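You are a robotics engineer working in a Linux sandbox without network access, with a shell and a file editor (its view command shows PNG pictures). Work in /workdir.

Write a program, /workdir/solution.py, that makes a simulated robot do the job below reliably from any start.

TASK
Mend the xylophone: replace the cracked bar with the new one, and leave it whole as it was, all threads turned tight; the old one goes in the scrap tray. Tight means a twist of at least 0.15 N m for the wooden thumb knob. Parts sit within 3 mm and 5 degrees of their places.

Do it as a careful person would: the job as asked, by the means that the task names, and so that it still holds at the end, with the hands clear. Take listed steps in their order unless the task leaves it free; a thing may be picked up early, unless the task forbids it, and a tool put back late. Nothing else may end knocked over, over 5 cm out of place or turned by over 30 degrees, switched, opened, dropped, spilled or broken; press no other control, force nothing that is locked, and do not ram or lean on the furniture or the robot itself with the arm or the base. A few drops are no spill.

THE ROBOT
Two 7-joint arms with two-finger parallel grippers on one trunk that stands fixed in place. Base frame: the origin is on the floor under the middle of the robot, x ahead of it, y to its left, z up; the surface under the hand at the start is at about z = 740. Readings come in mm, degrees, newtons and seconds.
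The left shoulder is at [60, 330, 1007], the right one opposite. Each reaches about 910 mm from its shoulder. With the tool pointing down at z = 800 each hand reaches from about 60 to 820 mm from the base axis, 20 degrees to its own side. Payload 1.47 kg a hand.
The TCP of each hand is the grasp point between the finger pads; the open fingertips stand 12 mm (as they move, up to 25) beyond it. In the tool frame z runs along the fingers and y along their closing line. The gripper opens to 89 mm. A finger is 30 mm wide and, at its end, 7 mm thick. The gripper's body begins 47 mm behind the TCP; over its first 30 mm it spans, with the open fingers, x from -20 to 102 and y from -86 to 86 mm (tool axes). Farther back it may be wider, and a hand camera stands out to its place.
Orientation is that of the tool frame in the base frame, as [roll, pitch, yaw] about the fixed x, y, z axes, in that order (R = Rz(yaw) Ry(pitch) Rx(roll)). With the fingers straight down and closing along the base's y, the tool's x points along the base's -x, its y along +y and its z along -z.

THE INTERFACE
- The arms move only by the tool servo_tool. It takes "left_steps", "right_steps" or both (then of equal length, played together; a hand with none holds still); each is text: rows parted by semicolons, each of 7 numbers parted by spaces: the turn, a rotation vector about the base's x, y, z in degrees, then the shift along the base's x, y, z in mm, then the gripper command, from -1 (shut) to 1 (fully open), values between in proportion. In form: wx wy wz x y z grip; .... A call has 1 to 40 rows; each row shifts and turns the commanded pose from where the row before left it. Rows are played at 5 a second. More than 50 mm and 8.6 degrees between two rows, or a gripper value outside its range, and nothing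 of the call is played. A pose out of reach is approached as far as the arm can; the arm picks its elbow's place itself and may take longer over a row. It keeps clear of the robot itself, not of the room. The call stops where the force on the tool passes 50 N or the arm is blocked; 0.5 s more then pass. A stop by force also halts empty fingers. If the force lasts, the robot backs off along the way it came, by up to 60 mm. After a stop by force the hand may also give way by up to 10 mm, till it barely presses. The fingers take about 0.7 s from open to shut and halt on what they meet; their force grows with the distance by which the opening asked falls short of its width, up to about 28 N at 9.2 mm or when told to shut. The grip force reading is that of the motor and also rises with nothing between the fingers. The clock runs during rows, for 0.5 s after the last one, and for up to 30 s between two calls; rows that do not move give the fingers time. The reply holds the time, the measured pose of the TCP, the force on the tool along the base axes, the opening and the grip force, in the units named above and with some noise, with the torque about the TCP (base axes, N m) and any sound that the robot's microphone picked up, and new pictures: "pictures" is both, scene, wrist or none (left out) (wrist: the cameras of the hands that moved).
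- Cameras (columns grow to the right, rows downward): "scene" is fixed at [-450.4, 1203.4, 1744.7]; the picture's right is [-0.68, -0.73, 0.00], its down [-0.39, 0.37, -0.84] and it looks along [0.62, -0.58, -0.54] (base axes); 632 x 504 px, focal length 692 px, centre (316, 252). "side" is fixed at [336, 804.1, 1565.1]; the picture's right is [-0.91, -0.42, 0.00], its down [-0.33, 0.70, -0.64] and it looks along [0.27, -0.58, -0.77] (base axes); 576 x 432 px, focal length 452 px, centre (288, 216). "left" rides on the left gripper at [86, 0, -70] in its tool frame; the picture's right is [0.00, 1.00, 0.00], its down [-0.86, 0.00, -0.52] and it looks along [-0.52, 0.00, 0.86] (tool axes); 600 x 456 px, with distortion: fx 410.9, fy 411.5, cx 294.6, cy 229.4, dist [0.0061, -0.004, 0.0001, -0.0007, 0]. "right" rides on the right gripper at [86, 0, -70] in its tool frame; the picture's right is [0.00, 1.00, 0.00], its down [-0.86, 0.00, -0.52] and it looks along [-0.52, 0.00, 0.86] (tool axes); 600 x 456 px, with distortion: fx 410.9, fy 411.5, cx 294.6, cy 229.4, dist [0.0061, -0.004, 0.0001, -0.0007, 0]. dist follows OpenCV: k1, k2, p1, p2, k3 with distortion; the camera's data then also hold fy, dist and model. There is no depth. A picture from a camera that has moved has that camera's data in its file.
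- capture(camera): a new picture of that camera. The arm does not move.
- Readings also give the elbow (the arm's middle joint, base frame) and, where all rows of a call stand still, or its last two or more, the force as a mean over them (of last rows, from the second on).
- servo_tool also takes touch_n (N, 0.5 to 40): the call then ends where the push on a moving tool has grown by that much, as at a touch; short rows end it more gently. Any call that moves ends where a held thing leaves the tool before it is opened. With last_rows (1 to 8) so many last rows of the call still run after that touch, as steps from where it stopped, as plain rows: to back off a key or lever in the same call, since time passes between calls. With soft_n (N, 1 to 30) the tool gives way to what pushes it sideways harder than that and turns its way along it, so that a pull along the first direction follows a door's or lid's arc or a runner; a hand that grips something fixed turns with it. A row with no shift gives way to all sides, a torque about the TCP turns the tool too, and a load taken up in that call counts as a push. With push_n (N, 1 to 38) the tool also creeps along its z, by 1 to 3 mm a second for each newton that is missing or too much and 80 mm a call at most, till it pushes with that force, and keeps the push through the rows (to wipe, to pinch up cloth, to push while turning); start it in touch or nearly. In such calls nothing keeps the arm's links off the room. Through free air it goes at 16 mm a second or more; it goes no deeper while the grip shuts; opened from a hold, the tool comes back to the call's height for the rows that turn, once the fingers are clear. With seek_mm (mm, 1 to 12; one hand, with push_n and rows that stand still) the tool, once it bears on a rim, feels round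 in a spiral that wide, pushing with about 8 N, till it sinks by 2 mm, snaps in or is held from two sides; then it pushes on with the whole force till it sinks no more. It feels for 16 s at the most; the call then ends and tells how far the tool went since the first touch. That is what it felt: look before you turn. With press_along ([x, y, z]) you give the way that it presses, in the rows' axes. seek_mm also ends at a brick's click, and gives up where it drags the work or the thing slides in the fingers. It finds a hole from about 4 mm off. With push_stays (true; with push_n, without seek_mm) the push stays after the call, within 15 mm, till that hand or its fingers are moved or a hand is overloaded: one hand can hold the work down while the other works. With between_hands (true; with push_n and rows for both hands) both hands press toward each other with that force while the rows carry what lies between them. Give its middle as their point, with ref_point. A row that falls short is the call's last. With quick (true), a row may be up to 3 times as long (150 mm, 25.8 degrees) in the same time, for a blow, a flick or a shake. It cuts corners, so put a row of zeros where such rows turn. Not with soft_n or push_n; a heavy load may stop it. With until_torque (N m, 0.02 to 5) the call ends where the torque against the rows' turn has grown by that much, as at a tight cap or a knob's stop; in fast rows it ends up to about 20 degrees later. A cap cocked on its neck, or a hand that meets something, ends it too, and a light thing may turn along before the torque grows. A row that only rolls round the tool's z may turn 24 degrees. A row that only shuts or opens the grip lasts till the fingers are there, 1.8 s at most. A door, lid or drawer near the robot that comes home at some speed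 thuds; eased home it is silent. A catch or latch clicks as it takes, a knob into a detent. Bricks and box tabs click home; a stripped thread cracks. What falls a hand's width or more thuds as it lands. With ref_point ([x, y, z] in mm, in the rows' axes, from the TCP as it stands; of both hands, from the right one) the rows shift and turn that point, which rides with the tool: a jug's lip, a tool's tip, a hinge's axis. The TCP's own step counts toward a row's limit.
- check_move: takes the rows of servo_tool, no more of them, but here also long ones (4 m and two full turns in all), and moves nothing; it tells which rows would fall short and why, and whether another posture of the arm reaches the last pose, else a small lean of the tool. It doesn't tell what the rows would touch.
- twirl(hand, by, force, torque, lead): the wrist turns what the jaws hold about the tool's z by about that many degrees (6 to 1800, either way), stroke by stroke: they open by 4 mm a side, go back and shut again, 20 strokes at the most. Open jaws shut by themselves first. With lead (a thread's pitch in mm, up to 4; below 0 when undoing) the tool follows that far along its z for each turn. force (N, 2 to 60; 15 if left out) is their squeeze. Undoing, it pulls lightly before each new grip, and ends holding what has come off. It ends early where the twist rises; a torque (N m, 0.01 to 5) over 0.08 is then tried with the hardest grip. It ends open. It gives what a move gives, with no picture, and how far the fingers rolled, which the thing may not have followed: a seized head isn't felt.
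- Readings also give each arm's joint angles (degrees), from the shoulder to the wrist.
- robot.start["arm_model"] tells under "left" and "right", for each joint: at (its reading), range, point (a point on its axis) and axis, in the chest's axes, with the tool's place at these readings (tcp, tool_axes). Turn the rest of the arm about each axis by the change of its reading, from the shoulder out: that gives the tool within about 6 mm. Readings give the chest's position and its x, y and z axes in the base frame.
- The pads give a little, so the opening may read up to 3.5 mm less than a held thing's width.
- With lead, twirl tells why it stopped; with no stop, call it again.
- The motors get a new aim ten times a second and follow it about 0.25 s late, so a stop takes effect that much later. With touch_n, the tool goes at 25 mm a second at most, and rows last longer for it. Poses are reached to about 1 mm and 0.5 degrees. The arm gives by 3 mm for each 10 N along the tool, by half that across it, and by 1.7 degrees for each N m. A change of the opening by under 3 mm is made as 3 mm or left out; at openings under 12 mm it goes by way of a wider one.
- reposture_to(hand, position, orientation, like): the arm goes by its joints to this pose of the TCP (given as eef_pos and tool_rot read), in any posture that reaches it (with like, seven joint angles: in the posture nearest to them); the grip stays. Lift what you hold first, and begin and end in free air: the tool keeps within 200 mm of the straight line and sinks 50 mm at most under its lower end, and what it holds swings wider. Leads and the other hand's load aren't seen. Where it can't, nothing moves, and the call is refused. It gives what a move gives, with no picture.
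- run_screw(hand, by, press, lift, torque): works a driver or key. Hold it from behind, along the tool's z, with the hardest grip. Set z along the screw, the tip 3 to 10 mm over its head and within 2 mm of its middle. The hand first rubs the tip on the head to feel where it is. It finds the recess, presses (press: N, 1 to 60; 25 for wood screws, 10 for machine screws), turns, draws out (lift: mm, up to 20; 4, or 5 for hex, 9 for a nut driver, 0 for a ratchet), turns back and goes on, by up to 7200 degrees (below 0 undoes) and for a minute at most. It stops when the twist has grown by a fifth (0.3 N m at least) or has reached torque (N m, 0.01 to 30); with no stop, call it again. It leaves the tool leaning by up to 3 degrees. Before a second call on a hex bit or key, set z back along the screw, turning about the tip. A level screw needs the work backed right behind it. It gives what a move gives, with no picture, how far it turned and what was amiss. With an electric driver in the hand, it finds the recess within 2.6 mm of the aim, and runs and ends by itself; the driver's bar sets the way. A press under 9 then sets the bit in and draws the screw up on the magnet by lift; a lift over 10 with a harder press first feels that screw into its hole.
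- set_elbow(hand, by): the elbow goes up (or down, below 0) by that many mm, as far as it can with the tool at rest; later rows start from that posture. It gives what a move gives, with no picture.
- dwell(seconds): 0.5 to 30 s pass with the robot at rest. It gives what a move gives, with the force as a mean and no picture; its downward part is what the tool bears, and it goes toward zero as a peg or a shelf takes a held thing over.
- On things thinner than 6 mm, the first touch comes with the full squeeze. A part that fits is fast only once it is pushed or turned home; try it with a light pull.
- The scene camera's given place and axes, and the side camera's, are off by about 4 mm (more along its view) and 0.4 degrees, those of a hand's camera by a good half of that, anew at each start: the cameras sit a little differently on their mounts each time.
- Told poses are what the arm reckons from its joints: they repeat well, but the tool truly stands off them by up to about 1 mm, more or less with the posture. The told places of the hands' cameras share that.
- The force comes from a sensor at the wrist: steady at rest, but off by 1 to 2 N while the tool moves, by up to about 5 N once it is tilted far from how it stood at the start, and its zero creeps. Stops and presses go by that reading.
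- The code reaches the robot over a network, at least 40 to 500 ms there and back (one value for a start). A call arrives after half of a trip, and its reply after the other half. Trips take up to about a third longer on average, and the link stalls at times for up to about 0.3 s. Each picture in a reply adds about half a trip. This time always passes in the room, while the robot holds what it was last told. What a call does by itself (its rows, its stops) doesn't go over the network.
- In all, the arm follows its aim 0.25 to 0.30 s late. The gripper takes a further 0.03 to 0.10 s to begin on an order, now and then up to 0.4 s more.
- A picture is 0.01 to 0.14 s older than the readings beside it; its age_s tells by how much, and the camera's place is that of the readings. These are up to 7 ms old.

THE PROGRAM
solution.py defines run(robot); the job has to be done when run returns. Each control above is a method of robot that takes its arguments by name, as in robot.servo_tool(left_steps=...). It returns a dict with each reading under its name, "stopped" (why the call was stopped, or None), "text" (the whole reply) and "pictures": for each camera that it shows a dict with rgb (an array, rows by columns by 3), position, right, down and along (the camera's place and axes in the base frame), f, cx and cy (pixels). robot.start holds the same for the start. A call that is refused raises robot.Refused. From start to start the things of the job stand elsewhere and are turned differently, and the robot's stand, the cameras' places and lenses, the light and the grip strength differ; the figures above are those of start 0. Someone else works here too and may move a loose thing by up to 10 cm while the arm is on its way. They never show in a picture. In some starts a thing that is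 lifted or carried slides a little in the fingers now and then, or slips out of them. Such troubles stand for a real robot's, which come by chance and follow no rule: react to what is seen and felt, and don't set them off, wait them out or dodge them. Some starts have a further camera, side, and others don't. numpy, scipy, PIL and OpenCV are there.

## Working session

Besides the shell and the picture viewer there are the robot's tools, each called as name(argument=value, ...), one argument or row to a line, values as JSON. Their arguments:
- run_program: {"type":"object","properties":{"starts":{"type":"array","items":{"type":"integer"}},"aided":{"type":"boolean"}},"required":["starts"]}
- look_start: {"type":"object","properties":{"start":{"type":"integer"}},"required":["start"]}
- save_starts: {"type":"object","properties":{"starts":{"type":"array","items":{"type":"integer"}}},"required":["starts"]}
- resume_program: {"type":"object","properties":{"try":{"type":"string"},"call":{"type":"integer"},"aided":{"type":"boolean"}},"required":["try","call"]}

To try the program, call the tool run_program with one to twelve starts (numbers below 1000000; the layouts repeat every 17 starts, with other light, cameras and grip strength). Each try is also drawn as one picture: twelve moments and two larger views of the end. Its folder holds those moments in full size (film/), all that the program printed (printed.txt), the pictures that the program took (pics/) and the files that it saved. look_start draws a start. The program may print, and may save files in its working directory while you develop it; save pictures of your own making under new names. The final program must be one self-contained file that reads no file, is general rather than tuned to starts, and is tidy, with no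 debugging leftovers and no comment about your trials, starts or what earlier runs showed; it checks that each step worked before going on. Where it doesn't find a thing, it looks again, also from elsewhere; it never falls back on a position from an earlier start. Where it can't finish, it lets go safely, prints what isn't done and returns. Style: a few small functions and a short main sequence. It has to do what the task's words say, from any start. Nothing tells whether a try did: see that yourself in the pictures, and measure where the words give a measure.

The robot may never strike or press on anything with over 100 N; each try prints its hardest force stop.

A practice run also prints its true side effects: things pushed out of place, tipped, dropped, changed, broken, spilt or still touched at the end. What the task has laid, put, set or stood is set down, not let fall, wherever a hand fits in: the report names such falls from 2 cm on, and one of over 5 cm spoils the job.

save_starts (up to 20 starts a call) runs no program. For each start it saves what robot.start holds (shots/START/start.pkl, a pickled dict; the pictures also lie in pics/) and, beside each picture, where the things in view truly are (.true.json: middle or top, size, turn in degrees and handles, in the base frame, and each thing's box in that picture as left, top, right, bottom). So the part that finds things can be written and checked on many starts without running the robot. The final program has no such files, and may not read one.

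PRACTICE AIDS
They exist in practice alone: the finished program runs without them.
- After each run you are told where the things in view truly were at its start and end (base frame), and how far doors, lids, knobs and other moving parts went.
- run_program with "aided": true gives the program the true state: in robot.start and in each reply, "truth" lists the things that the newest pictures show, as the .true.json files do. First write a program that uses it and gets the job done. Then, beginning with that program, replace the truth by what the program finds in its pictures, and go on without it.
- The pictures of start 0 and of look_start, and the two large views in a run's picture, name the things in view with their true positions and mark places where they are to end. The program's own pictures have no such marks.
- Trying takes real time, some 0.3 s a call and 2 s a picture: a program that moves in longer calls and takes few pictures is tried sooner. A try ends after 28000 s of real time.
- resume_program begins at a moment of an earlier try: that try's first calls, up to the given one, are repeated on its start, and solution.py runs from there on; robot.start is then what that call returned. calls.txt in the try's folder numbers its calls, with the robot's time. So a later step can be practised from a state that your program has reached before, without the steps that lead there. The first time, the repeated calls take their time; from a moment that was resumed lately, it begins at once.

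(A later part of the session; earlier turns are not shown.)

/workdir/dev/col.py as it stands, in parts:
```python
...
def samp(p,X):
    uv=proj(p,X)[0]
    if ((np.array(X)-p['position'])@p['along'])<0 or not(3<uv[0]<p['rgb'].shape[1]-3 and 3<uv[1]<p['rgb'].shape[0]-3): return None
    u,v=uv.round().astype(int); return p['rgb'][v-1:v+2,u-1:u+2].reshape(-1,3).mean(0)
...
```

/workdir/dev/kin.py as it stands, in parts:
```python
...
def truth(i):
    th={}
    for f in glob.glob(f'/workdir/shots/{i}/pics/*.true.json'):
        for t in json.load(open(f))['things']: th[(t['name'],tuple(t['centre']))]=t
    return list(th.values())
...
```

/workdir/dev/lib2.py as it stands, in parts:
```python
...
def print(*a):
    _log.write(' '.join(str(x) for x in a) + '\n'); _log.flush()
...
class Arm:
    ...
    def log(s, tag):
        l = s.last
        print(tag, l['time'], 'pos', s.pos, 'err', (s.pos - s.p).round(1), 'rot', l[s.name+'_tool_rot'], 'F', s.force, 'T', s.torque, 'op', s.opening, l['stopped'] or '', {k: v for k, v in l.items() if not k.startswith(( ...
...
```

View /workdir/dev/a.png

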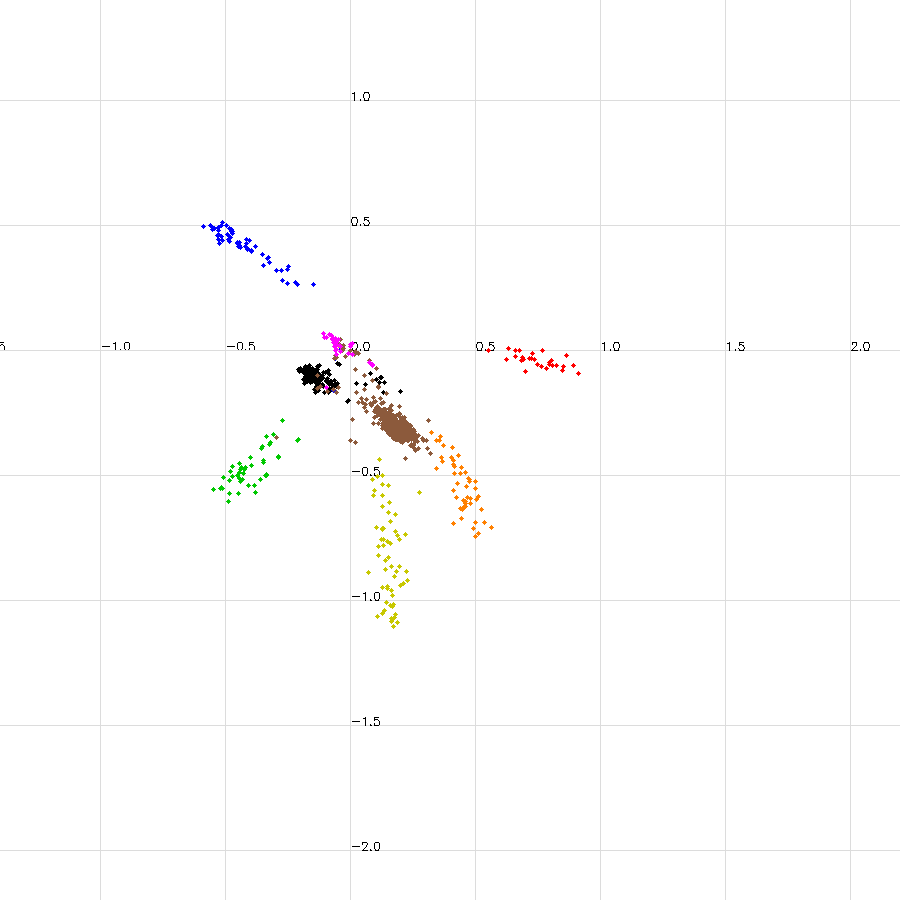

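```bash
cd /workdir; cat > dev/vision.py <<'E'
from collections import namedtuple

import cv2
import numpy as np
from scipy.optimize import least_squares
from scipy.spatial.transform import Rotation

# ---------------------------------------------------------------- the things (mm)

# A colour is a stretch in the plane (log R/G, log B/G), from glaring to shaded.
COLOURS = {
    "red": [(0.5, -0.02), (1.1, -0.08)],
    "orange": [(0.36, -0.4), (0.62, -0.85)],
    "yellow": [(0.12, -0.55), (0.18, -1.3)],
    "green": [(-0.27, -0.32), (-0.6, -0.68)],
    "blue": [(-0.22, 0.26), (-0.7, 0.62)],
    "wood": [(0.13, -0.24), (0.32, -0.48)],
    "grey": [(-0.1, 0.12), (0.12, -0.05)],
}

# Every thing is a few upright slabs with round corners, side by side along its own y.
Slab = namedtuple("Slab", "colour y length width height corner")
BAR_WIDTH, BAR_HEIGHT, BAR_PITCH = 34, 12, 54
KNOB_WIDTH, KNOB_HEIGHT = 24.5, 17
STUD_SHARE = 0.29           # a stud's distance from a bar's middle, as a share of its length


def bar(colour, y, length):
    return Slab(colour, y, length, BAR_WIDTH, BAR_HEIGHT, 8)


GREEN_BAR = [bar("green", 0, 139)]
SOUND_BARS = [bar("red", 3 * BAR_PITCH, 172), bar("orange", 2 * BAR_PITCH, 161),
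              bar("yellow", BAR_PITCH, 150), bar("blue", -BAR_PITCH, 128)]
KNOB = [Slab("wood", 0, KNOB_WIDTH, KNOB_WIDTH, 10, KNOB_WIDTH / 2)]
TRAY = [Slab("grey", 0, 210, 150, 20, 12)]


def turn(x=0.0, y=0.0, z=0.0):
    return Rotation.from_euler("xyz", [x, y, z], degrees=True)


def place(pose, points):
    """Points of a thing in the base frame; a pose is x, y, z, roll, pitch, yaw."""
    return turn(*pose[3:]).apply(points) + pose[:3]


class View:
    """A picture as colour ratios, with its camera; `mount` corrects the told camera pose."""

    def __init__(self, picture, mount=np.zeros(6)):
        logs = np.log(cv2.GaussianBlur(picture["rgb"].astype(np.float32), (0, 0), 0.7) + 12)
        self.chroma = logs[..., [0, 2]] - logs[..., [1]]
        self.axes = np.array([picture["right"], picture["down"], picture["along"]])
        self.position = np.array(picture["position"])
        self.focus = np.array([picture["f"], picture.get("fy", picture["f"])])
        self.centre = np.array([picture["cx"], picture["cy"]])
        self.dist = picture.get("dist", np.zeros(5))
        self.mount = mount

    def pixels(self, points):
        seen = place(self.mount, ((points - self.position) @ self.axes.T).reshape(-1, 3))
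        x, y = np.clip(seen[:, :2] / np.maximum(seen[:, 2:], 1e-3), -1.5, 1.5).T
        k1, k2, p1, p2, k3 = self.dist
        r2 = x * x + y * y
        radial = 1 + r2 * (k1 + r2 * (k2 + r2 * k3))
        bent = np.stack([x * radial + 2 * p1 * x * y + p2 * (r2 + 2 * x * x),
                         y * radial + 2 * p2 * x * y + p1 * (r2 + 2 * y * y)], -1)
        return (bent * self.focus + self.centre).reshape(*points.shape[:-1], 2)

    def sample(self, pixels):
        """The colours at a 2-D array of pixels; NaN outside the picture."""
        return cv2.remap(self.chroma, pixels.astype(np.float32), None, cv2.INTER_LINEAR,
                         borderValue=(np.nan, np.nan))


def likeness(chroma, colour):
    """1 where the colour is met, 0 where it is not, NaN where nothing is seen."""
    pale, deep = np.array(COLOURS[colour], np.float32)
    share = np.clip((chroma - pale) @ (deep - pale) / np.sum((deep - pale) ** 2), 0, 1)
    miss = np.linalg.norm(chroma - pale - share[..., None] * (deep - pale), axis=-1)
    return np.clip((0.12 + 0.2 * share * np.linalg.norm(deep - pale) - miss) / 0.06, 0, 1)


def outside(slab, x, y):
    """Signed distance from a slab's outline."""
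    dx = np.abs(x) - slab.length / 2 + slab.corner
    dy = np.abs(y - slab.y) - slab.width / 2 + slab.corner
    return np.hypot(np.maximum(dx, 0), np.maximum(dy, 0)) + np.minimum(np.maximum(dx, dy), 0) - slab.corner


def match(views, slabs, z, middle, radius, yaws, skip=None, cell=3.0):
    """Best place of a thing in the top view about `middle`: its pose, and a score from 0 to 1."""
    size = max(np.hypot(s.length / 2, abs(s.y) + s.width / 2) for s in slabs) + 12
    half, span = int(size / cell), int((size + radius) / cell)
    grid = np.moveaxis(np.mgrid[-span:span + 1, -span:span + 1] * cell, 0, -1)
    points = np.dstack([grid + middle[:2], np.full(grid.shape[:2], z)])
    tops = [view.sample(view.pixels(points)) for view in views]
    allowed = np.linalg.norm(grid, axis=-1) <= radius
    if skip:
        allowed &= ~skip(points)
    maps = []
    for slab in slabs:
        like = [likeness(top, slab.colour) for top in tops]
        met = np.fmax.reduce(like).astype(np.float32)
        maps.append((np.nan_to_num(met), np.nan_to_num(1 - met)))
    u, v = np.mgrid[-half:half + 1, -half:half + 1] * cell
    best, top_score = None, -1
    for yaw in yaws:
        c, s = np.cos(np.radians(yaw)), np.sin(np.radians(yaw))
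        score = 0
        for slab, (met, unmet) in zip(slabs, maps):
            gap = outside(slab, c * u + s * v, c * v - s * u)
            body, rim = (gap < 0).astype(np.float32), ((gap > 2) & (gap < 12)).astype(np.float32)
            score = score + cv2.filter2D(met, -1, body / body.sum()) * cv2.filter2D(unmet, -1, rim / rim.sum())
        score = score * allowed / len(slabs)
        at = np.unravel_index(score.argmax(), score.shape)
        if score[at] > top_score:
            best, top_score = np.array([*points[at], 0, 0, yaw]), score[at]
    return best, top_score


def outline(slab):
    """Points round a slab at its middle height, about 2 mm apart, and their outward normals."""
    a, b = slab.length / 2 - slab.corner, slab.width / 2 - slab.corner
    rows = []
    for quarter, (x, y) in enumerate([(a, b), (-a, b), (-a, -b), (a, -b)]):
        rows += [(x, y, angle) for angle in np.arange(5, 90, 10) + 90 * quarter]
    rows += [(x, y, 90 * np.sign(y)) for x in np.arange(1 - a, a, 2) for y in (b, -b)]
    rows += [(x, y, 90 - 90 * np.sign(x)) for y in np.arange(1 - b, b, 2) for x in (a, -a)]
    x, y, angle = np.array(rows).T
    normals = np.stack([np.cos(np.radians(angle)), np.sin(np.radians(angle)), 0 * x], -1)
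    return np.stack([x, y + slab.y, 0 * x], -1) + slab.corner * normals, normals


def edges(view, slab, pose, reach):
    """Where the slab's silhouette is seen: model points, their normals, pixels, pixel normals."""
    points, normals = outline(slab)
    eye = turn(*pose[3:]).inv().apply(view.position - pose[:3])
    facing = np.sum((eye - points) * normals, axis=1) > 0
    points[:, 2] = np.where(facing, -1, 1) * slab.height / 2
    at = view.pixels(place(pose, points))
    along = view.pixels(place(pose, points + np.cross([0, 0, 0.1], normals))) - at
    out = view.pixels(place(pose, points + normals)) - at
    across = along[:, ::-1] * [1, -1] / (np.linalg.norm(along, axis=1, keepdims=True) + 1e-9)
    scale = np.sum(across * out, axis=1)
    across *= np.sign(scale)[:, None]
    width = int(np.clip(reach * np.median(np.abs(scale)), 3, 40)) + 4
    steps = np.arange(-width, width + 1)
    profile = view.sample(at[:, None] + steps[:, None] * across[:, None])
    inner, outer = profile[:, :-4], profile[:, 4:]
    gain = np.nan_to_num(np.linalg.norm(inner - outer, axis=-1) * likeness(inner, slab.colour))
    peak = gain.argmax(axis=1)
    rows = np.flatnonzero((gain.max(axis=1) > 0.1) & (peak > 1) & (peak < gain.shape[1] - 2))
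    near = profile[rows[:, None], peak[rows, None] + np.arange(-2, 7)]
    change = near[:, -1] - near[:, 0]
    slope = np.maximum(np.einsum("nkc,nc->nk", np.diff(near, axis=1), change), 0) ** 2 + 1e-12
    shift = steps[peak[rows]] + slope @ np.arange(-1.5, 6) / slope.sum(axis=1)
    rows, shift = rows[np.isfinite(shift)], shift[np.isfinite(shift)]
    return points[rows], normals[rows], at[rows] + shift[:, None] * across[rows], across[rows]


def fit(views, slabs, pose, freedom, mount_freedom=0.0):
    """Fit the pose, and the camera's mount if it is free, to the outlines in the views.

    The freedoms are the expected errors. Returns the pose, the mount and the mm of outline met.
    """
    start = np.concatenate([pose, views[0].mount, [0]])
    spread = np.concatenate([freedom, np.broadcast_to(mount_freedom, 6), [0.3]])
    guess = np.zeros(13)

    def misses(guess, seen):
        state = start + guess * spread
        parts = []
        for view, (points, normals, pixels, across) in zip(views, seen):
            view.mount = state[6:12]
            model = view.pixels(place(state[:6], points + state[12] * normals))
            parts.append(np.sum((model - pixels) * across, axis=1))
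        return np.concatenate([*parts, guess])

    for reach, noise in ((9, 4), (5, 2), (2.5, 1), (1.5, 0.5), (1.5, 0.5)):
        state = start + guess * spread
        seen = [[np.concatenate(column) for column in zip(*(edges(view, s, state[:6], reach) for s in slabs))]
                for view in views]
        guess = least_squares(misses, guess, args=(seen,), loss="cauchy", f_scale=noise, max_nfev=20).x
    left = misses(guess, seen)[:-13]
    state = start + guess * spread
    fit.last = (seen, left, state)
    return state[:6], state[6:12], 2 * np.sum(np.abs(left) < 1.2) / len(views)
E
cat > dev/t1.py <<'E'
import sys,pickle,glob,time; sys.path.insert(0,'dev')
from vision import *
from kin import truth
np.set_printoptions(precision=1,suppress=True,linewidth=150)
for i in range(17):
    s=pickle.load(open(f'shots/{i}/start.pkl','rb')); T=truth(i)
    x=[t for t in T if 'xylo' in t['name']][0]; nb=[t for t in T if 'new' in t['name']][0]
    g=np.array(x['centre'])+turn(z=x['yaw']+90).apply([0,-54,0])
    out=[]
    for cams in (list(s['pictures']),['left','right'],['scene']):
        V=[View(s['pictures'][c]) for c in cams]; t0=time.time()
        p,sc=match(V,SOUND_BARS,779,np.array([600,100]),450,np.arange(-180,180,6),cell=5.0)
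        p2,sc2=match(V,GREEN_BAR,762,np.array([600,100]),600,np.arange(-90,90,6),cell=4.0,skip=lambda q:np.linalg.norm(q[...,:2]-p[:2],axis=-1)<60)
        p3,sc3=match(V,TRAY,755,np.array([600,100]),600,np.arange(-90,90,10),cell=6.0,skip=lambda q:np.linalg.norm(q[...,:2]-p2[:2],axis=-1)<100)
        out.append(f"X {(p[:2]-g[:2]).round()} {p[5]-x['yaw']-90:.0f} {sc:.2f} N {(p2[:2]-nb['centre'][:2]).round()} {p2[5]-nb['yaw']-90:.0f} {sc2:.2f} S {(p3[:2]-x['centre'][:2]).round()} {p3[5]:.0f} {sc3:.2f}")
    print(i,' | '.join(out),round(time.time()-t0,1))
E
python3 dev/t1.py
```

```text
0 X [-11.  14.] 0 0.56 N [5. 2.] -4 0.57 S [259. 151.] 0 0.56 | X [-6. -1.] 0 0.69 N [-3. -2.] 2 0.92 S [ -23. -305.] 10 0.61 | X [-11.   9.] 0 0.61 N [-7.  6.] 2 0.89 S [ -59. -299.] -80 0.63 1.8
1 X [-16.  11.] 0 0.57 N [ 8. -1.] -2 0.82 S [122. 370.] 20 0.55 | X [-11.  -4.] 0 0.54 N [  60. -341.] 16 0.35 S [-16. 274.] -10 0.65 | X [9. 1.] 0 0.67 N [ 8. -1.] -2 0.92 S [  20. -308.] -90 0.62 1.7
2 X [-5. 12.] 0 0.52 N [-6. -1.] -1 0.62 S [217. 447.] 20 0.64 | X [-15. -13.] 0 0.47 N [-6.  3.] -1 0.90 S [ -11. -291.] -10 0.86 | X [-5.  2.] 0 0.60 N [-2. 15.] -1 0.57 S [ 265. -147.] 0 0.65 1.7
3 X [-0.  6.] 2 0.50 N [-4. -1.] 4 0.64 S [ 178. -479.] -40 0.54 | X [-10.   1.] 2 0.62 N [-4. -5.] -2 0.86 S [ -56. -299.] -80 0.60 | X [ -5. -14.] 2 0.61 N [ 4. -1.] -2 0.49 S [ -26. -299.] 10 0.75 1.7
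4 X [-5. -4.] 0 0.54 N [-4. -6.] 2 0.59 S [ -42. -319.] -70 0.62 | X [-5. -4.] 0 0.58 N [-4. -2.] 2 0.86 S [ -12. -307.] 20 0.78 | X [0. 1.] 0 0.63 N [ 0. 14.] 2 0.59 S [   0. -289.] 20 0.69 1.7
5 X [-6.  1.] 0 0.57 N [ 2. -2.] -4 0.56 S [  25. -295.] 80 0.61 | X [-6.  1.] 0 0.66 N [-2.  2.] 2 0.89 S [ -23. -295.] -10 0.70 | X [  9. -14.] 0 0.47 N [  2. -14.] 2 0.92 S [ -23. -313.] -10 0.71 1.7
6 X [-11.  11.] 0 0.56 N [-8. 10.] -1 0.54 S [242. 432.] 40 0.58 | X [-6.  1.] 0 0.58 N [-20.  -6.] -1 0.48 S [ -34. -306.] -10 0.68 | X [ 4. -4.] 0 0.65 N [ 4. -6.] -1 0.88 S [ -52. -324.] 80 0.65 1.7
7 X [-6. 11.] 0 0.54 N [-3.  8.] -4 0.56 S [  37. -291.] -90 0.60 | X [-6.  1.] 0 0.56 N [-11.  -4.] 2 0.92 S [ -17. -291.] -10 0.62 | X [-6. 11.] 0 0.68 N [-3.  4.] 2 0.91 S [  19. -303.] 80 0.59 1.6
8 X [-1.  4.] 0 0.52 N [ 1. -9.] 0 0.70 S [ -53. -305.] 80 0.67 | X [-6. -1.] 0 0.63 N [-3. -5.] 0 0.94 S [ -23. -299.] -10 0.71 | X [-1. -6.] 0 0.63 N [ 5. -9.] 0 0.77 S [ -47. -305.] 80 0.60 1.7
9 X [-6.  1.] 0 0.63 N [-4. -5.] 2 0.73 S [241. 395.] 30 0.64 | X [-11.  -4.] 0 0.66 N [-4. -5.] 2 0.66 S [ -17. -307.] -10 0.56 | X [-6.  1.] 0 0.66 N [-4. -5.] 2 0.89 S [  25. -313.] -90 0.61 1.7
10 X [-11.  -4.] 0 0.54 N [-3. -7.] -3 0.56 S [ -52. -272.] 80 0.62 | X [-11.   1.] 0 0.66 N [-7. -7.] -9 0.70 S [ -28. -290.] -10 0.68 | X [9. 6.] 0 0.56 N [  61. -323.] 3 0.40 S [ -40. -284.] 80 0.61 1.7
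11 X [-10.  11.] 0 0.55 N [-6.  2.] 4 0.64 S [ -55. -314.] -90 0.58 | X [0. 1.] 0 0.72 N [ 2. -2.] -2 0.96 S [ -13. -320.] 10 0.64 | X [-5. 11.] 0 0.65 N [-6.  2.] -2 0.87 S [251. 154.] 0 0.61 1.7
12 X [-10.  10.] 0 0.52 N [-6.  5.] -1 0.58 S [ 193. -193.] -40 0.48 | X [ 0. -5.] 0 0.66 N [-2. -3.] -1 0.95 S [ -53. -307.] -90 0.58 | X [-10.  10.] 0 0.66 N [-6.  5.] -1 0.95 S [265. 143.] 0 0.59 1.7
13 X [-16.   5.] 0 0.57 N [-2. -5.] -2 0.73 S [171. 378.] 20 0.60 | X [-16.   0.] 0 0.60 N [  50. -341.] 10 0.35 S [ -3. 282.] -10 0.68 | X [-11.   0.] 0 0.65 N [-6. -5.] -2 0.81 S [267. 150.] 0 0.66 1.6
14 X [0. 1.] 0 0.55 N [-3.  4.] -4 0.57 S [ -43. -308.] 0 0.58 | X [0. 1.] 0 0.72 N [-3. -4.] 2 0.94 S [ -25. -308.] 0 0.75 | X [ -5. -14.] 0 0.62 N [-43. -24.] 14 0.55 S [ -31. -308.] 0 0.77 1.6
15 X [-1.  1.] 0 0.65 N [-2. -1.] -2 0.82 S [  43. -279.] -80 0.61 | X [-16.   1.] 0 0.67 N [ 2. -1.] -2 0.85 S [  -5. -303.] 10 0.60 | X [-1.  1.] 0 0.68 N [-2. -1.] -2 0.95 S [265. 141.] 0 0.63 1.6
16 X [-6.  1.] 0 0.48 N [-5. -4.] 1 0.59 S [  25. -319.] 70 0.61 | X [-6.  1.] 0 0.65 N [-5. -4.] 1 0.97 S [   1. -301.] -20 0.69 | X [-6. -9.] 0 0.65 N [  3. -16.] 13 0.59 S [ -17. -295.] -20 0.73 1.6
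```

```bash
cd /workdir; cat > dev/t2.py <<'E'
import sys,pickle,glob,time; sys.path.insert(0,'dev')
from vision import *
np.set_printoptions(precision=2,suppress=True,linewidth=170)
def draw(pic,seen,left,f=2):
    im=cv2.resize(pic['rgb'][:,:,::-1],None,fx=f,fy=f,interpolation=cv2.INTER_CUBIC)
    for q,n,r in zip(seen[2],seen[3],left):
        cv2.circle(im,tuple((((q+.5)*f-.5)*4).round().astype(int)),5,(255,255,255) if abs(r)<1.2 else (255,0,255),-1,shift=2)
    return im
if __name__=='__main__':
  for k in (1,2,3,9,11,13):
    D=[pickle.load(open(f'runs/005_start{k}/l{j}.pkl','rb')) for j in range(5)]
    x=[t for d in D for t in d['truth'] if 'xylo' in t['name']][0]
    g=np.array([*x['centre'][:2],776])+turn(z=x['yaw']+90).apply([0,-54,0]); G=np.array([*g,0,0,x['yaw']+90])
    V=[View(d['pic']) for d in D]; t0=time.time()
    p,sc=match(V[1:2],SOUND_BARS,779,g,120,np.arange(-30,31,3)); p[2]=776
    print(k,'coarse',p-G,round(sc,2),round(time.time()-t0,1))
    for sel in ([0,1,2,3,4],[1,3,4],[0,3,4],[2,3]):
        t0=time.time()
        q,m,n=fit([View(D[j]['pic']) for j in sel],SOUND_BARS+GREEN_BAR,p,[8,8,1,.1,.1,4],[3,3,3,.4,.4,.4])
        seen,left,state=fit.last
        print('   ',sel,q-G,m,int(n),'infl',state[12].round(2),'mad',np.median(np.abs(left)).round(2),len(left),round(time.time()-t0,1))
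        if len(sel)==5:
            M=m
            if k==int(sys.argv[1]):
                L=np.split(left,np.cumsum([len(s[0]) for s in seen])[:-1])
                cv2.imwrite('dev/a.jpg',np.hstack([draw(D[j]['pic'],seen[j],L[j],1.6) for j in (1,3)]))
    for j in range(5):
        q,m,n=fit([View(D[j]['pic'],M)],SOUND_BARS,p,[8,8,.1,.05,.05,4]); print('        single',j,q-G,int(n),fit.last[2][12].round(2))
E
python3 dev/t2.py 3
```

```text
1 coarse [-39.  -3.   0.   0.   0.   0.] 0.38 0.5
    [0, 1, 2, 3, 4] [-34.48  -1.58  -0.18   0.3   -0.5    0.77] [ 3.05  0.94  3.33  0.27 -0.52  0.83] 548 infl 0.11 mad 0.47 1784 0.7
    [1, 3, 4] [-36.39  -1.35  -0.01   0.27  -0.47  -0.18] [ 1.5   0.76  3.49  0.26 -0.01 -0.01] 482 infl 0.14 mad 0.44 994 0.4
    [0, 3, 4] [-37.33  -0.92  -0.03   0.28  -0.51  -1.61] [ 0.17  0.41  3.91  0.13  0.76 -1.16] 588 infl 0.1 mad 0.39 1089 0.4
    [2, 3] [-35.41  -2.56  -0.1    0.06   0.31  -0.58] [ 0.3  -1.    3.25  0.01  0.02  0.01] 479 infl 0.17 mad 0.39 571 0.2
        single 0 [-38.41  -1.62  -0.01   0.48   0.     0.52] 738 0.07
        single 1 [-32.65  -1.36   0.31  -0.01  -0.48   0.93] 434 0.09
        single 2 [-32.69   0.02   1.62  -3.03   1.55   1.21] 326 -0.07
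        single 3 [-36.5   -1.9   -0.62  -0.01  -0.01   0.58] 350 0.06
        single 4 [-37.73   0.23  -4.59   1.85  -0.     0.76] 334 0.41
2 coarse [-36.  -3.   0.   0.   0.   0.] 0.38 0.5
    [0, 1, 2, 3, 4] [-37.45   0.35   0.09   0.49  -0.36   0.44] [ 2.92  0.59 -1.    0.23 -0.05 -0.11] 522 infl 0.09 mad 0.48 1663 0.6
    [1, 3, 4] [-37.46   0.33   0.09   0.48  -0.36   0.52] [ 3.09  0.5  -0.92  0.2  -0.09 -0.05] 472 infl 0.09 mad 0.49 937 0.3
    [0, 3, 4] [-37.1    0.42   0.06   0.45  -0.31   0.33] [ 3.13  0.03 -0.63  0.05 -0.03 -0.17] 563 infl 0.06 mad 0.4 1044 0.4
    [2, 3] [-31.58  -4.54   0.02   0.31   0.43   0.33] [-2.57 -3.83 -3.49  0.15  0.11  0.07] 425 infl 0.11 mad 0.41 561 0.3
        single 0 [-39.4    0.29  -0.01   0.62   0.01   0.21] 710 0.04
        single 1 [-31.19   0.41   1.02   0.    -0.     0.7 ] 460 0.09
        single 2 [-29.26   2.31   1.16  -3.28   0.57   0.76] 306 -0.1
        single 3 [-37.23   0.27  -0.01   0.3    0.     0.38] 346 0.02
        single 4 [-34.43   1.69  -3.53   1.8    0.02   0.31] 428 0.55
3 coarse [-6.  0.  0.  0.  0.  2.] 0.37 0.5
    [0, 1, 2, 3, 4] [-0.66  0.05  0.21  0.18  0.03  0.2 ] [-0.54  1.58  3.78  0.18 -0.1   0.01] 928 infl 0.11 mad 0.4 2709 0.5
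    [1, 3, 4] [-0.64  0.07 -0.    0.16 -0.01  0.26] [ 0.06  1.49  3.69  0.12 -0.29 -0.02] 944 infl 0.16 mad 0.4 1622 0.3
    [0, 3, 4] [-0.65 -0.    0.01  0.2   0.02  0.17] [-0.73  1.53  3.68  0.14 -0.04 -0.04] 942 infl 0.08 mad 0.38 1596 0.3
    [2, 3] [-0.69  0.09 -0.    0.05  0.1   0.19] [-0.51  1.76  3.82  0.2  -0.1  -0.02] 868 infl 0.08 mad 0.32 965 0.2
        single 0 [-0.49 -0.35  0.    0.55  0.55 -0.01] 934 0.14
        single 1 [-0.64  0.24  0.53  0.19 -0.22  0.19] 720 0.21
        single 2 [-0.74  0.1   0.17  0.01  0.07  0.2 ] 542 0.12
        single 3 [-0.72 -0.05 -0.02  0.13  0.    0.25] 638 -0.01
        single 4 [-0.6   0.15 -0.    0.51 -0.24  0.09] 788 0.38
9 coarse [-39.   0.   0.   0.   0.   0.] 0.4 0.5
    [0, 1, 2, 3, 4] [-34.55   0.31   0.02   0.33  -0.03   1.16] [ 1.45  4.75  1.54  0.14 -0.69  0.85] 514 infl 0.27 mad 0.62 1755 0.8
    [1, 3, 4] [-35.45   0.56  -0.03   0.31  -0.01   0.05] [ 0.57  4.12  2.28 -0.08 -0.34 -0.09] 442 infl 0.34 mad 0.74 993 0.4
    [0, 3, 4] [-36.98   0.59  -0.04   0.4   -0.43   0.25] [-1.15  4.42  2.08  0.05  0.09  0.12] 551 infl 0.13 mad 0.55 1083 0.4
    [2, 3] [-32.73  -2.8    0.04   0.11   0.28  -0.21] [-3.91  1.71  0.06  0.15 -0.01  0.01] 438 infl 0.07 mad 0.47 545 0.2
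        single 0 [-42.14   0.39   0.59   0.26   0.01   1.03] 716 0.1
        single 1 [-34.39   0.42   0.74   0.01  -2.09  -0.  ] 432 0.32
        single 2 [-36.05   0.83  -0.41  -0.     0.01   0.74] 308 0.55
        single 3 [-35.73   0.08  -0.64  -0.01  -0.01   1.06] 334 0.02
        single 4 [-36.9    0.52  -1.27   0.8    0.     1.22] 402 0.71
11 coarse [-39.  -3.   0.   0.   0.   0.] 0.37 0.5
    [0, 1, 2, 3, 4] [-36.92  -1.51   0.08   0.48  -0.44   0.42] [ 1.25  1.61  4.31  0.17 -0.08  0.48] 514 infl 0.18 mad 0.59 1712 0.6
    [1, 3, 4] [-37.82  -1.32   0.     0.43  -0.56  -0.07] [1.03 1.37 4.46 0.09 0.04 0.  ] 452 infl 0.16 mad 0.63 954 0.3
    [0, 3, 4] [-38.06  -1.08   0.     0.44  -0.57  -0.78] [-0.27  1.18  4.58  0.02  0.62 -0.58] 562 infl 0.13 mad 0.51 1068 0.4
    [2, 3] [-32.91  -5.85  -0.1    0.42   0.65  -0.65] [-5.98 -3.34  2.05 -0.19  0.8   0.05] 436 infl 0.15 mad 0.45 556 0.3
        single 0 [-39.4   -1.55   0.01   0.41   0.01   0.18] 726 0.23
        single 1 [-33.23  -1.47   1.36  -0.01  -1.51  -0.33] 422 0.28
        single 2 [-34.88  -1.22   0.55  -0.22   0.     0.71] 258 0.01
        single 3 [-37.46  -1.53  -0.24   0.01   0.     0.26] 342 0.03
        single 4 [-37.55   0.22  -4.96   2.46   1.29   1.42] 388 0.83
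13 coarse [-39.  -3.   0.   0.   0.   3.] 0.34 0.5
    [0, 1, 2, 3, 4] [-36.66   1.1   -0.04   0.6   -0.01  -0.72] [ 0.08 -0.73  6.96  0.05  0.18 -0.7 ] 582 infl 0.18 mad 0.5 1806 0.6
    [1, 3, 4] [-38.1    0.89  -0.05   0.65  -0.03   0.06] [ 1.21 -0.42  6.68  0.15 -0.18 -0.08] 509 infl 0.18 mad 0.51 988 0.4
    [0, 3, 4] [-37.72   1.18  -0.06   0.64  -0.03  -0.98] [ 0.   -0.91  7.21 -0.02  0.3  -0.95] 596 infl 0.14 mad 0.47 1121 0.4
    [2, 3] [-35.65  -0.6   -0.08   0.43   0.25  -0.1 ] [-0.81 -1.29  6.21  0.26 -0.1  -0.02] 424 infl 0.05 mad 0.48 575 0.3
        single 0 [-40.28   1.1   -0.28   0.66   0.01  -0.88] 710 0.12
        single 1 [-44.22   1.18   0.64   0.22  -1.18  -1.01] 428 0.0
        single 2 [-37.25   1.44   0.39  -0.01   0.56  -0.65] 306 0.12
        single 3 [-36.72   0.54  -1.37   0.     0.01  -0.94] 352 0.05
        single 4 [-38.02   1.31  -0.43   0.85  -0.    -0.97] 518 0.52
```

View /workdir/dev/a.jpg

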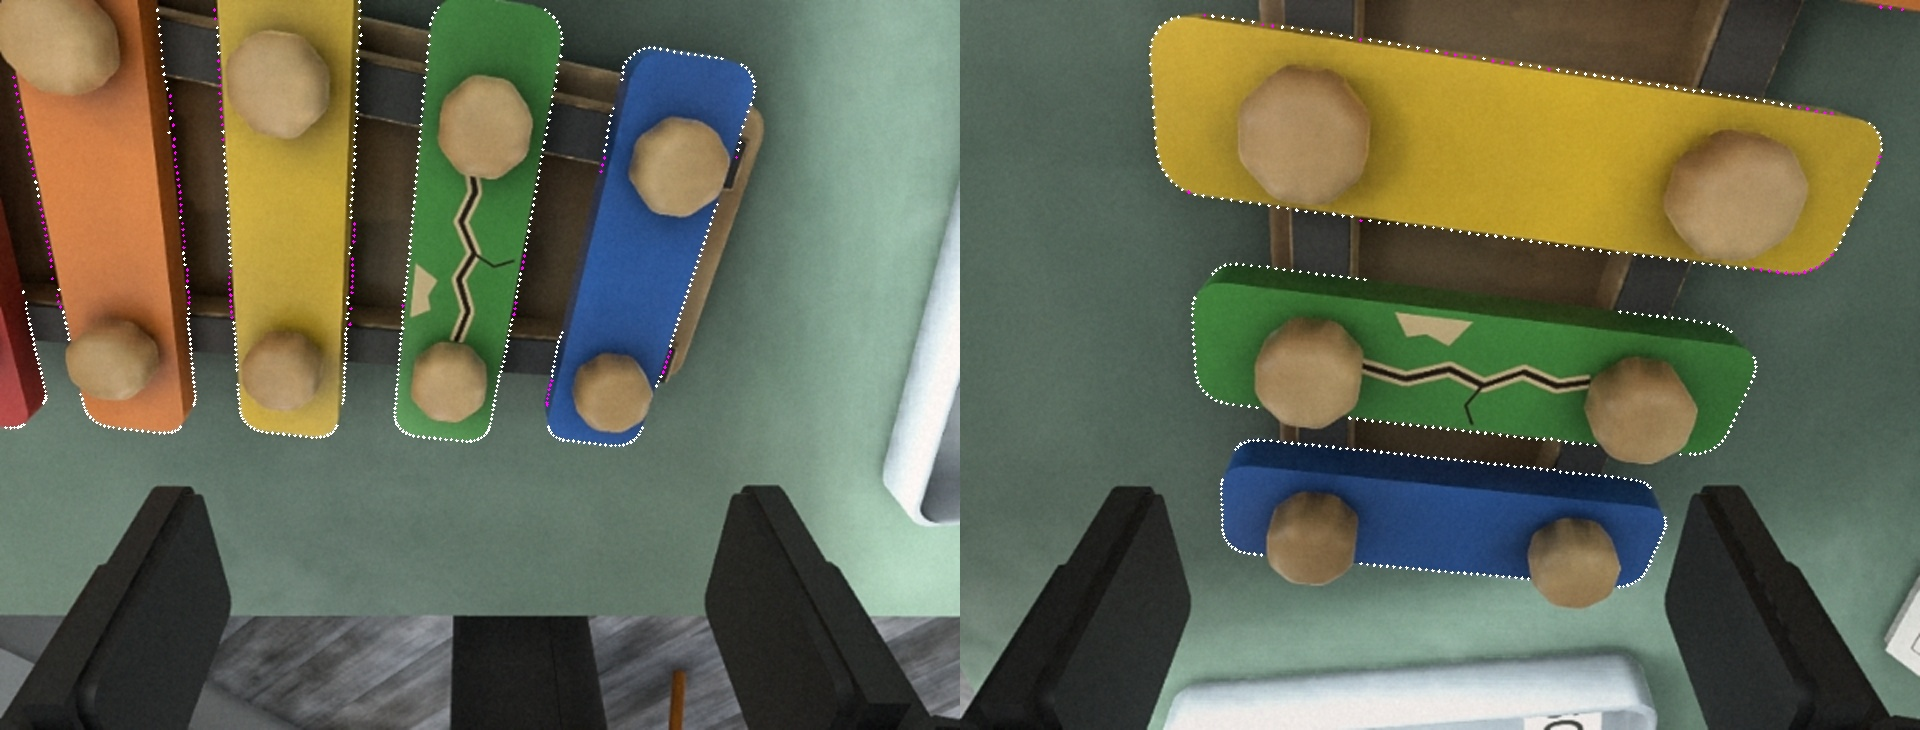

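```bash
cd /workdir; python3 - <<'E'
s=open('dev/vision.py').read()
s=s.replace('''    maps = []
    for slab in slabs:
        like = [likeness(top, slab.colour) for top in tops]
        met = np.fmax.reduce(like).astype(np.float32)
        maps.append((np.nan_to_num(met), np.nan_to_num(1 - met)))
''','''    maps = [np.fmax.reduce([likeness(top, slab.colour) for top in tops]) for slab in slabs]
    maps = [np.nan_to_num(2 * met - 1).astype(np.float32) for met in maps]
''')
s=s.replace('''        for slab, (met, unmet) in zip(slabs, maps):''','''        for slab, met in zip(slabs, maps):''')
s=s.replace('''            score = score + cv2.filter2D(met, -1, body / body.sum()) * cv2.filter2D(unmet, -1, rim / rim.sum())
''','''            within, around = (cv2.filter2D(met, -1, part / part.sum()) for part in (body, rim))
            score = score + np.sqrt(np.maximum(within, 0) * np.maximum(-around, 0))
''')
s=s.replace('''    def misses(guess, seen):''','''    def misses(guess):''')
s=s.replace('''        return np.concatenate([*parts, guess])
''','''        return np.concatenate(parts)

    def cost(guess):
        left = misses(guess) / noise
        return np.concatenate([0.5 * left / np.hypot(1, 0.5 * left), guess])
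''')
s=s.replace('''least_squares(misses, guess, args=(seen,), loss="cauchy", f_scale=noise, max_nfev=20).x
    left = misses(guess, seen)[:-13]''','''least_squares(cost, guess, max_nfev=20).x
    left = misses(guess)''')
s=s.replace("((9, 4), (5, 2), (2.5, 1), (1.5, 0.5), (1.5, 0.5))","((9, 6), (5, 2.5), (2.5, 1), (1.5, 0.6), (1.5, 0.6))")
open('dev/vision.py','w').write(s)
E
python3 dev/t2.py 9; python3 dev/t1.py
```

```text
1 coarse [-3. -3.  0.  0.  0.  0.] 0.38 0.5
    [0, 1, 2, 3, 4] [-0.09 -1.51 -0.54  0.14 -0.15 -0.35] [1.49 1.   3.04 0.23 0.05 0.04] 854 infl 0.12 mad 0.46 2666 0.6
    [1, 3, 4] [-0.37 -1.56 -0.52  0.15 -0.2  -0.57] [ 2.31  0.82  3.14  0.18 -0.1  -0.2 ] 865 infl 0.12 mad 0.54 1606 0.4
    [0, 3, 4] [-0.42 -1.65 -0.29  0.14 -0.14 -0.66] [ 1.67  0.56  3.39  0.13  0.13 -0.25] 956 infl 0.12 mad 0.35 1592 0.3
    [2, 3] [ 0.08 -1.53 -0.27  0.05 -0.05 -0.42] [ 1.47  0.91  3.42  0.24  0.04 -0.02] 831 infl 0.1 mad 0.32 956 0.2
        single 0 [ 0.17 -1.54 -0.07  0.04 -0.01 -0.37] 922 0.14
        single 1 [ 0.59 -1.17 -0.05 -0.02 -0.02 -0.29] 684 0.22
        single 2 [ 0.39 -1.38 -0.2  -0.04 -0.01 -0.34] 458 0.09
        single 3 [-0.02 -1.51 -0.26  0.07 -0.01 -0.31] 610 -0.06
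        single 4 [-0.72 -1.66 -0.14  0.02 -0.04 -0.34] 608 0.07
2 coarse [-3. -3.  0.  0.  0.  0.] 0.34 0.5
    [0, 1, 2, 3, 4] [-0.27  0.45  0.24  0.21  0.04  0.02] [ 2.46  0.39 -0.81  0.22  0.09 -0.29] 828 infl 0.11 mad 0.41 2513 0.6
    [1, 3, 4] [-0.33  0.49  0.33  0.16  0.04  0.18] [ 3.02  0.36 -0.73  0.22 -0.08 -0.18] 800 infl 0.1 mad 0.39 1510 0.4
    [0, 3, 4] [-0.35  0.42  0.22  0.2   0.03 -0.05] [ 2.25  0.23 -0.74  0.16  0.17 -0.39] 875 infl 0.07 mad 0.39 1517 0.4
    [2, 3] [-0.17  0.4   0.1   0.04  0.07  0.22] [ 2.98  0.38 -0.82  0.23 -0.14 -0.19] 747 infl 0.1 mad 0.33 852 0.2
        single 0 [-0.35  0.36  0.04  0.05  0.01  0.03] 878 0.2
        single 1 [-0.14  0.76  0.18  0.06  0.02  0.02] 650 0.35
        single 2 [-0.14  0.76  0.08  0.02  0.03  0.04] 412 0.27
        single 3 [-0.49  0.34 -0.05  0.01  0.01  0.11] 572 0.02
        single 4 [-0.37  0.53  0.18  0.07  0.01  0.04] 544 0.08
3 coarse [-3.  0.  0.  0.  0.  2.] 0.37 0.5
    [0, 1, 2, 3, 4] [-0.66  0.05 -0.05  0.16  0.03  0.22] [-0.51  1.71  3.55  0.18 -0.11  0.02] 929 infl 0.11 mad 0.4 2708 0.5
    [1, 3, 4] [-0.64  0.05 -0.24  0.14 -0.01  0.17] [-0.03  1.59  3.49  0.11 -0.26 -0.11] 945 infl 0.17 mad 0.41 1622 0.3
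    [0, 3, 4] [-0.66 -0.   -0.22  0.16  0.02  0.15] [-0.78  1.6   3.5   0.12 -0.02 -0.06] 944 infl 0.09 mad 0.38 1600 0.3
    [2, 3] [-0.7   0.09 -0.24  0.04  0.05  0.19] [-0.42  1.84  3.63  0.19 -0.12 -0.04] 873 infl 0.09 mad 0.34 966 0.2
        single 0 [-0.55 -0.06  0.    0.05  0.01  0.22] 914 0.15
        single 1 [-0.62  0.32  0.11  0.05 -0.01  0.22] 718 0.23
        single 2 [-0.74  0.1  -0.04  0.    0.02  0.22] 538 0.12
        single 3 [-0.71  0.02 -0.16  0.05 -0.    0.26] 636 -0.03
        single 4 [-0.64  0.    0.05  0.11 -0.01  0.2 ] 706 0.18
9 coarse [-6.  0.  0.  0.  0.  0.] 0.42 0.5
    [0, 1, 2, 3, 4] [1.27 0.63 0.22 0.17 0.01 0.08] [-0.32  4.76  1.68  0.21 -0.11  0.08] 841 infl 0.17 mad 0.51 2578 0.7
    [1, 3, 4] [ 1.2   0.55  0.17  0.13 -0.05 -0.13] [ 0.02  4.35  1.9   0.07 -0.21 -0.18] 800 infl 0.19 mad 0.53 1526 0.4
    [0, 3, 4] [1.18 0.58 0.08 0.16 0.01 0.07] [-0.53  4.77  1.62  0.19 -0.05  0.03] 858 infl 0.09 mad 0.46 1522 0.4
    [2, 3] [ 1.17  0.54  0.1  -0.02  0.03 -0.03] [-0.12  4.89  1.9   0.25 -0.18 -0.1 ] 774 infl 0.11 mad 0.39 877 0.3
        single 0 [1.23 0.54 0.1  0.04 0.01 0.08] 898 0.25
        single 1 [1.16 0.99 0.09 0.05 0.02 0.03] 614 0.31
        single 2 [1.21 0.76 0.07 0.01 0.01 0.09] 500 0.29
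        single 3 [ 1.06  0.54 -0.07  0.02  0.    0.13] 580 -0.04
        single 4 [1.25 0.66 0.14 0.11 0.01 0.1 ] 556 0.3
11 coarse [-3. -3.  0.  0.  0.  0.] 0.36 0.5
    [0, 1, 2, 3, 4] [-0.29 -1.46  0.03  0.06  0.02  0.  ] [0.75 1.53 4.28 0.17 0.03 0.33] 822 infl 0.17 mad 0.53 2626 0.7
    [1, 3, 4] [-0.4  -1.55 -0.25 -0.07 -0.01 -0.28] [ 0.93  1.44  4.2   0.09 -0.02 -0.01] 793 infl 0.19 mad 0.54 1583 0.4
    [0, 3, 4] [-0.39 -1.42 -0.13 -0.01 -0.    0.17] [0.75 1.87 4.17 0.26 0.01 0.41] 850 infl 0.1 mad 0.47 1567 0.4
    [2, 3] [-0.38 -1.69 -0.33 -0.04  0.06 -0.27] [0.47 1.2  4.18 0.07 0.1  0.05] 766 infl 0.11 mad 0.38 893 0.2
        single 0 [-0.18 -1.62  0.    0.04  0.01  0.  ] 934 0.28
        single 1 [-0.31 -1.13  0.05  0.02  0.   -0.03] 600 0.38
        single 2 [-0.3  -1.38 -0.05 -0.02  0.01 -0.06] 426 0.16
        single 3 [-0.59 -1.41 -0.11 -0.01  0.01  0.1 ] 598 -0.02
        single 4 [-0.26 -1.43  0.04  0.02 -0.01  0.02] 528 0.26
13 coarse [0. 0. 0. 0. 0. 0.] 0.31 0.5
    [0, 1, 2, 3, 4] [-0.11  0.77 -0.74  0.32  0.07 -0.13] [ 1.05 -0.56  6.52  0.   -0.22 -0.1 ] 902 infl 0.14 mad 0.39 2645 0.6
    [1, 3, 4] [-0.13  0.74 -0.67  0.31  0.09 -0.18] [ 0.95 -0.57  6.6   0.01 -0.19 -0.14] 863 infl 0.11 mad 0.42 1573 0.3
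    [0, 3, 4] [-0.13  0.77 -0.55  0.36  0.11 -0.12] [ 1.01 -0.7   6.83 -0.01 -0.22 -0.1 ] 943 infl 0.1 mad 0.34 1612 0.3
    [2, 3] [-0.18  0.86 -0.63  0.1   0.1  -0.24] [ 1.53  0.32  6.86  0.29 -0.37 -0.27] 794 infl 0.09 mad 0.35 902 0.2
        single 0 [ 0.06  0.92 -0.11  0.06 -0.   -0.06] 914 0.17
        single 1 [ 0.18  0.76  0.03  0.01 -0.   -0.01] 664 0.02
        single 2 [ 0.23  0.93 -0.2  -0.    0.02 -0.11] 522 0.07
        single 3 [-0.29  0.74 -0.2   0.04  0.   -0.09] 410 -0.15
        single 4 [ 0.18  0.51  0.03  0.07  0.02 -0.15] 738 0.18
0 X [-16.  14.] 0 0.44 N [13.  2.] -10 0.41 S [-287.  367.] -90 0.43 | X [-6. -1.] 0 0.64 N [-3. -2.] 2 0.92 S [ -53. -305.] -80 0.52 | X [-11.   9.] 0 0.52 N [-7.  6.] 2 0.89 S [ -59. -305.] -80 0.59 1.7
1 X [-16.  11.] 0 0.47 N [ 8. -1.] -2 0.80 S [134. 352.] 30 0.47 | X [-11.  -4.] 0 0.43 N [ 288. -461.] -68 0.04 S [-16. 286.] -10 0.62 | X [9. 1.] 0 0.63 N [ 8. -1.] -2 0.91 S [  20. -308.] -90 0.57 1.7
2 X [15. 12.] -12 0.37 N [-6. -1.] -1 0.48 S [217. 447.] 20 0.60 | X [-15. -13.] 0 0.31 N [-6.  3.] -1 0.90 S [ -11. -291.] -10 0.85 | X [-5.  2.] 0 0.54 N [-2. 15.] -1 0.50 S [ 265. -141.] 0 0.61 1.7
3 X [-35.  11.] 2 0.33 N [-4. -1.] 4 0.54 S [ 178. -479.] -40 0.47 | X [-15.   1.] 2 0.55 N [-4. -5.] -2 0.85 S [ -56. -299.] -80 0.55 | X [ -5. -14.] 2 0.55 N [ 4. -1.] -2 0.38 S [ -26. -299.] 10 0.71 1.6
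4 X [-5. -4.] 0 0.34 N [-8. -6.] -4 0.46 S [ -42. -319.] -70 0.58 | X [-5. -4.] 0 0.50 N [-4. -2.] 2 0.84 S [ -12. -307.] 20 0.76 | X [0. 1.] 0 0.56 N [-4. -6.] 2 0.48 S [   0. -289.] 20 0.62 1.6
5 X [-31.   1.] 0 0.44 N [-6.  2.] 8 0.41 S [  25. -295.] 80 0.56 | X [-6.  1.] 0 0.58 N [-2.  2.] 2 0.88 S [ -23. -295.] -10 0.64 | X [ 14. -14.] 0 0.29 N [  2. -14.] 2 0.92 S [ -23. -313.] -10 0.65 1.6
6 X [-11.  16.] 0 0.38 N [  52. -362.] -1 0.42 S [-16. 300.] 10 0.64 | X [-6.  1.] 0 0.50 N [ -88. -922.] -31 0.00 S [-10. 294.] 10 0.61 | X [ 4. -4.] 0 0.60 N [ 4. -6.] -1 0.88 S [ -52. -324.] 80 0.61 1.6
7 X [-6. 16.] 0 0.36 N [-11. -20.] -10 0.39 S [  37. -291.] -90 0.55 | X [-6.  1.] 0 0.48 N [-11.  -4.] 2 0.91 S [  31. -315.] 80 0.52 | X [-6. 11.] 0 0.64 N [-3.  4.] 2 0.91 S [  19. -303.] 80 0.54 1.6
8 X [-31.   4.] 6 0.34 N [ 1. -9.] 0 0.63 S [ -53. -305.] 80 0.63 | X [-6. -1.] 0 0.57 N [-3. -5.] 0 0.94 S [ -23. -299.] -10 0.66 | X [-1. -6.] 0 0.58 N [ 5. -9.] 0 0.74 S [ -47. -305.] 80 0.54 1.6
9 X [-11.   1.] 0 0.52 N [-4. -5.] 2 0.69 S [241. 395.] 30 0.58 | X [-11.  -4.] 0 0.61 N [-4. -5.] 2 0.57 S [ -41. -283.] -90 0.49 | X [-6.  1.] 0 0.61 N [-4. -5.] 2 0.89 S [  25. -313.] -90 0.56 1.6
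10 X [34. -4.] 6 0.39 N [-3. -7.] -3 0.40 S [ -52. -272.] 80 0.57 | X [-11.   1.] 0 0.61 N [-7. -7.] -9 0.66 S [ -28. -290.] -10 0.62 | X [9. 1.] 0 0.45 N [-759. -959.] -93 0.00 S [ -40. -284.] 80 0.56 1.6
11 X [-25.  11.] 0 0.40 N [-6.  2.] 4 0.53 S [275. 454.] 30 0.49 | X [0. 1.] 0 0.68 N [ 2. -2.] -2 0.95 S [ -13. -320.] 10 0.55 | X [-5. 11.] 0 0.60 N [-6.  2.] -2 0.86 S [251. 154.] 0 0.56 1.6
12 X [-35.  10.] 0 0.35 N [ -2. -11.] 5 0.42 S [193. 383.] 50 0.32 | X [-5. -5.] 0 0.61 N [-2. -3.] -1 0.95 S [ -53. -307.] -90 0.52 | X [-10.  10.] 0 0.61 N [-6.  5.] -1 0.95 S [259. 143.] 0 0.52 1.6
13 X [-21.   5.] 0 0.44 N [-2. -5.] -2 0.68 S [171. 378.] 20 0.54 | X [-11.   0.] 0 0.49 N [ 254. -149.] -80 0.04 S [ -3. 282.] -10 0.65 | X [-11.   0.] 0 0.61 N [-6. -5.] -2 0.78 S [267. 150.] 0 0.63 1.6
14 X [15.  1.] -12 0.35 N [-3.  4.] -10 0.43 S [ -73. -296.] -80 0.53 | X [0. 1.] 0 0.70 N [-3. -4.] 2 0.94 S [ -25. -308.] 0 0.71 | X [-5. -9.] 0 0.49 N [-43. -24.] 14 0.45 S [ -31. -308.] 0 0.74 1.5
15 X [-1.  1.] 0 0.52 N [-2. -1.] -2 0.80 S [  43. -279.] -80 0.56 | X [-16.   1.] 0 0.62 N [ 2. -1.] -2 0.84 S [  43. -279.] -80 0.52 | X [-1.  1.] 0 0.63 N [-2. -1.] -2 0.95 S [265. 141.] 0 0.58 1.5
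16 X [-36.   1.] 0 0.33 N [-5.  0.] 7 0.43 S [  25. -319.] 70 0.57 | X [-6.  1.] 0 0.60 N [-5. -4.] 1 0.97 S [   1. -301.] -20 0.62 | X [-6. -9.] 0 0.59 N [  3. -16.] 13 0.53 S [ -17. -295.] -20 0.68 1.5
```

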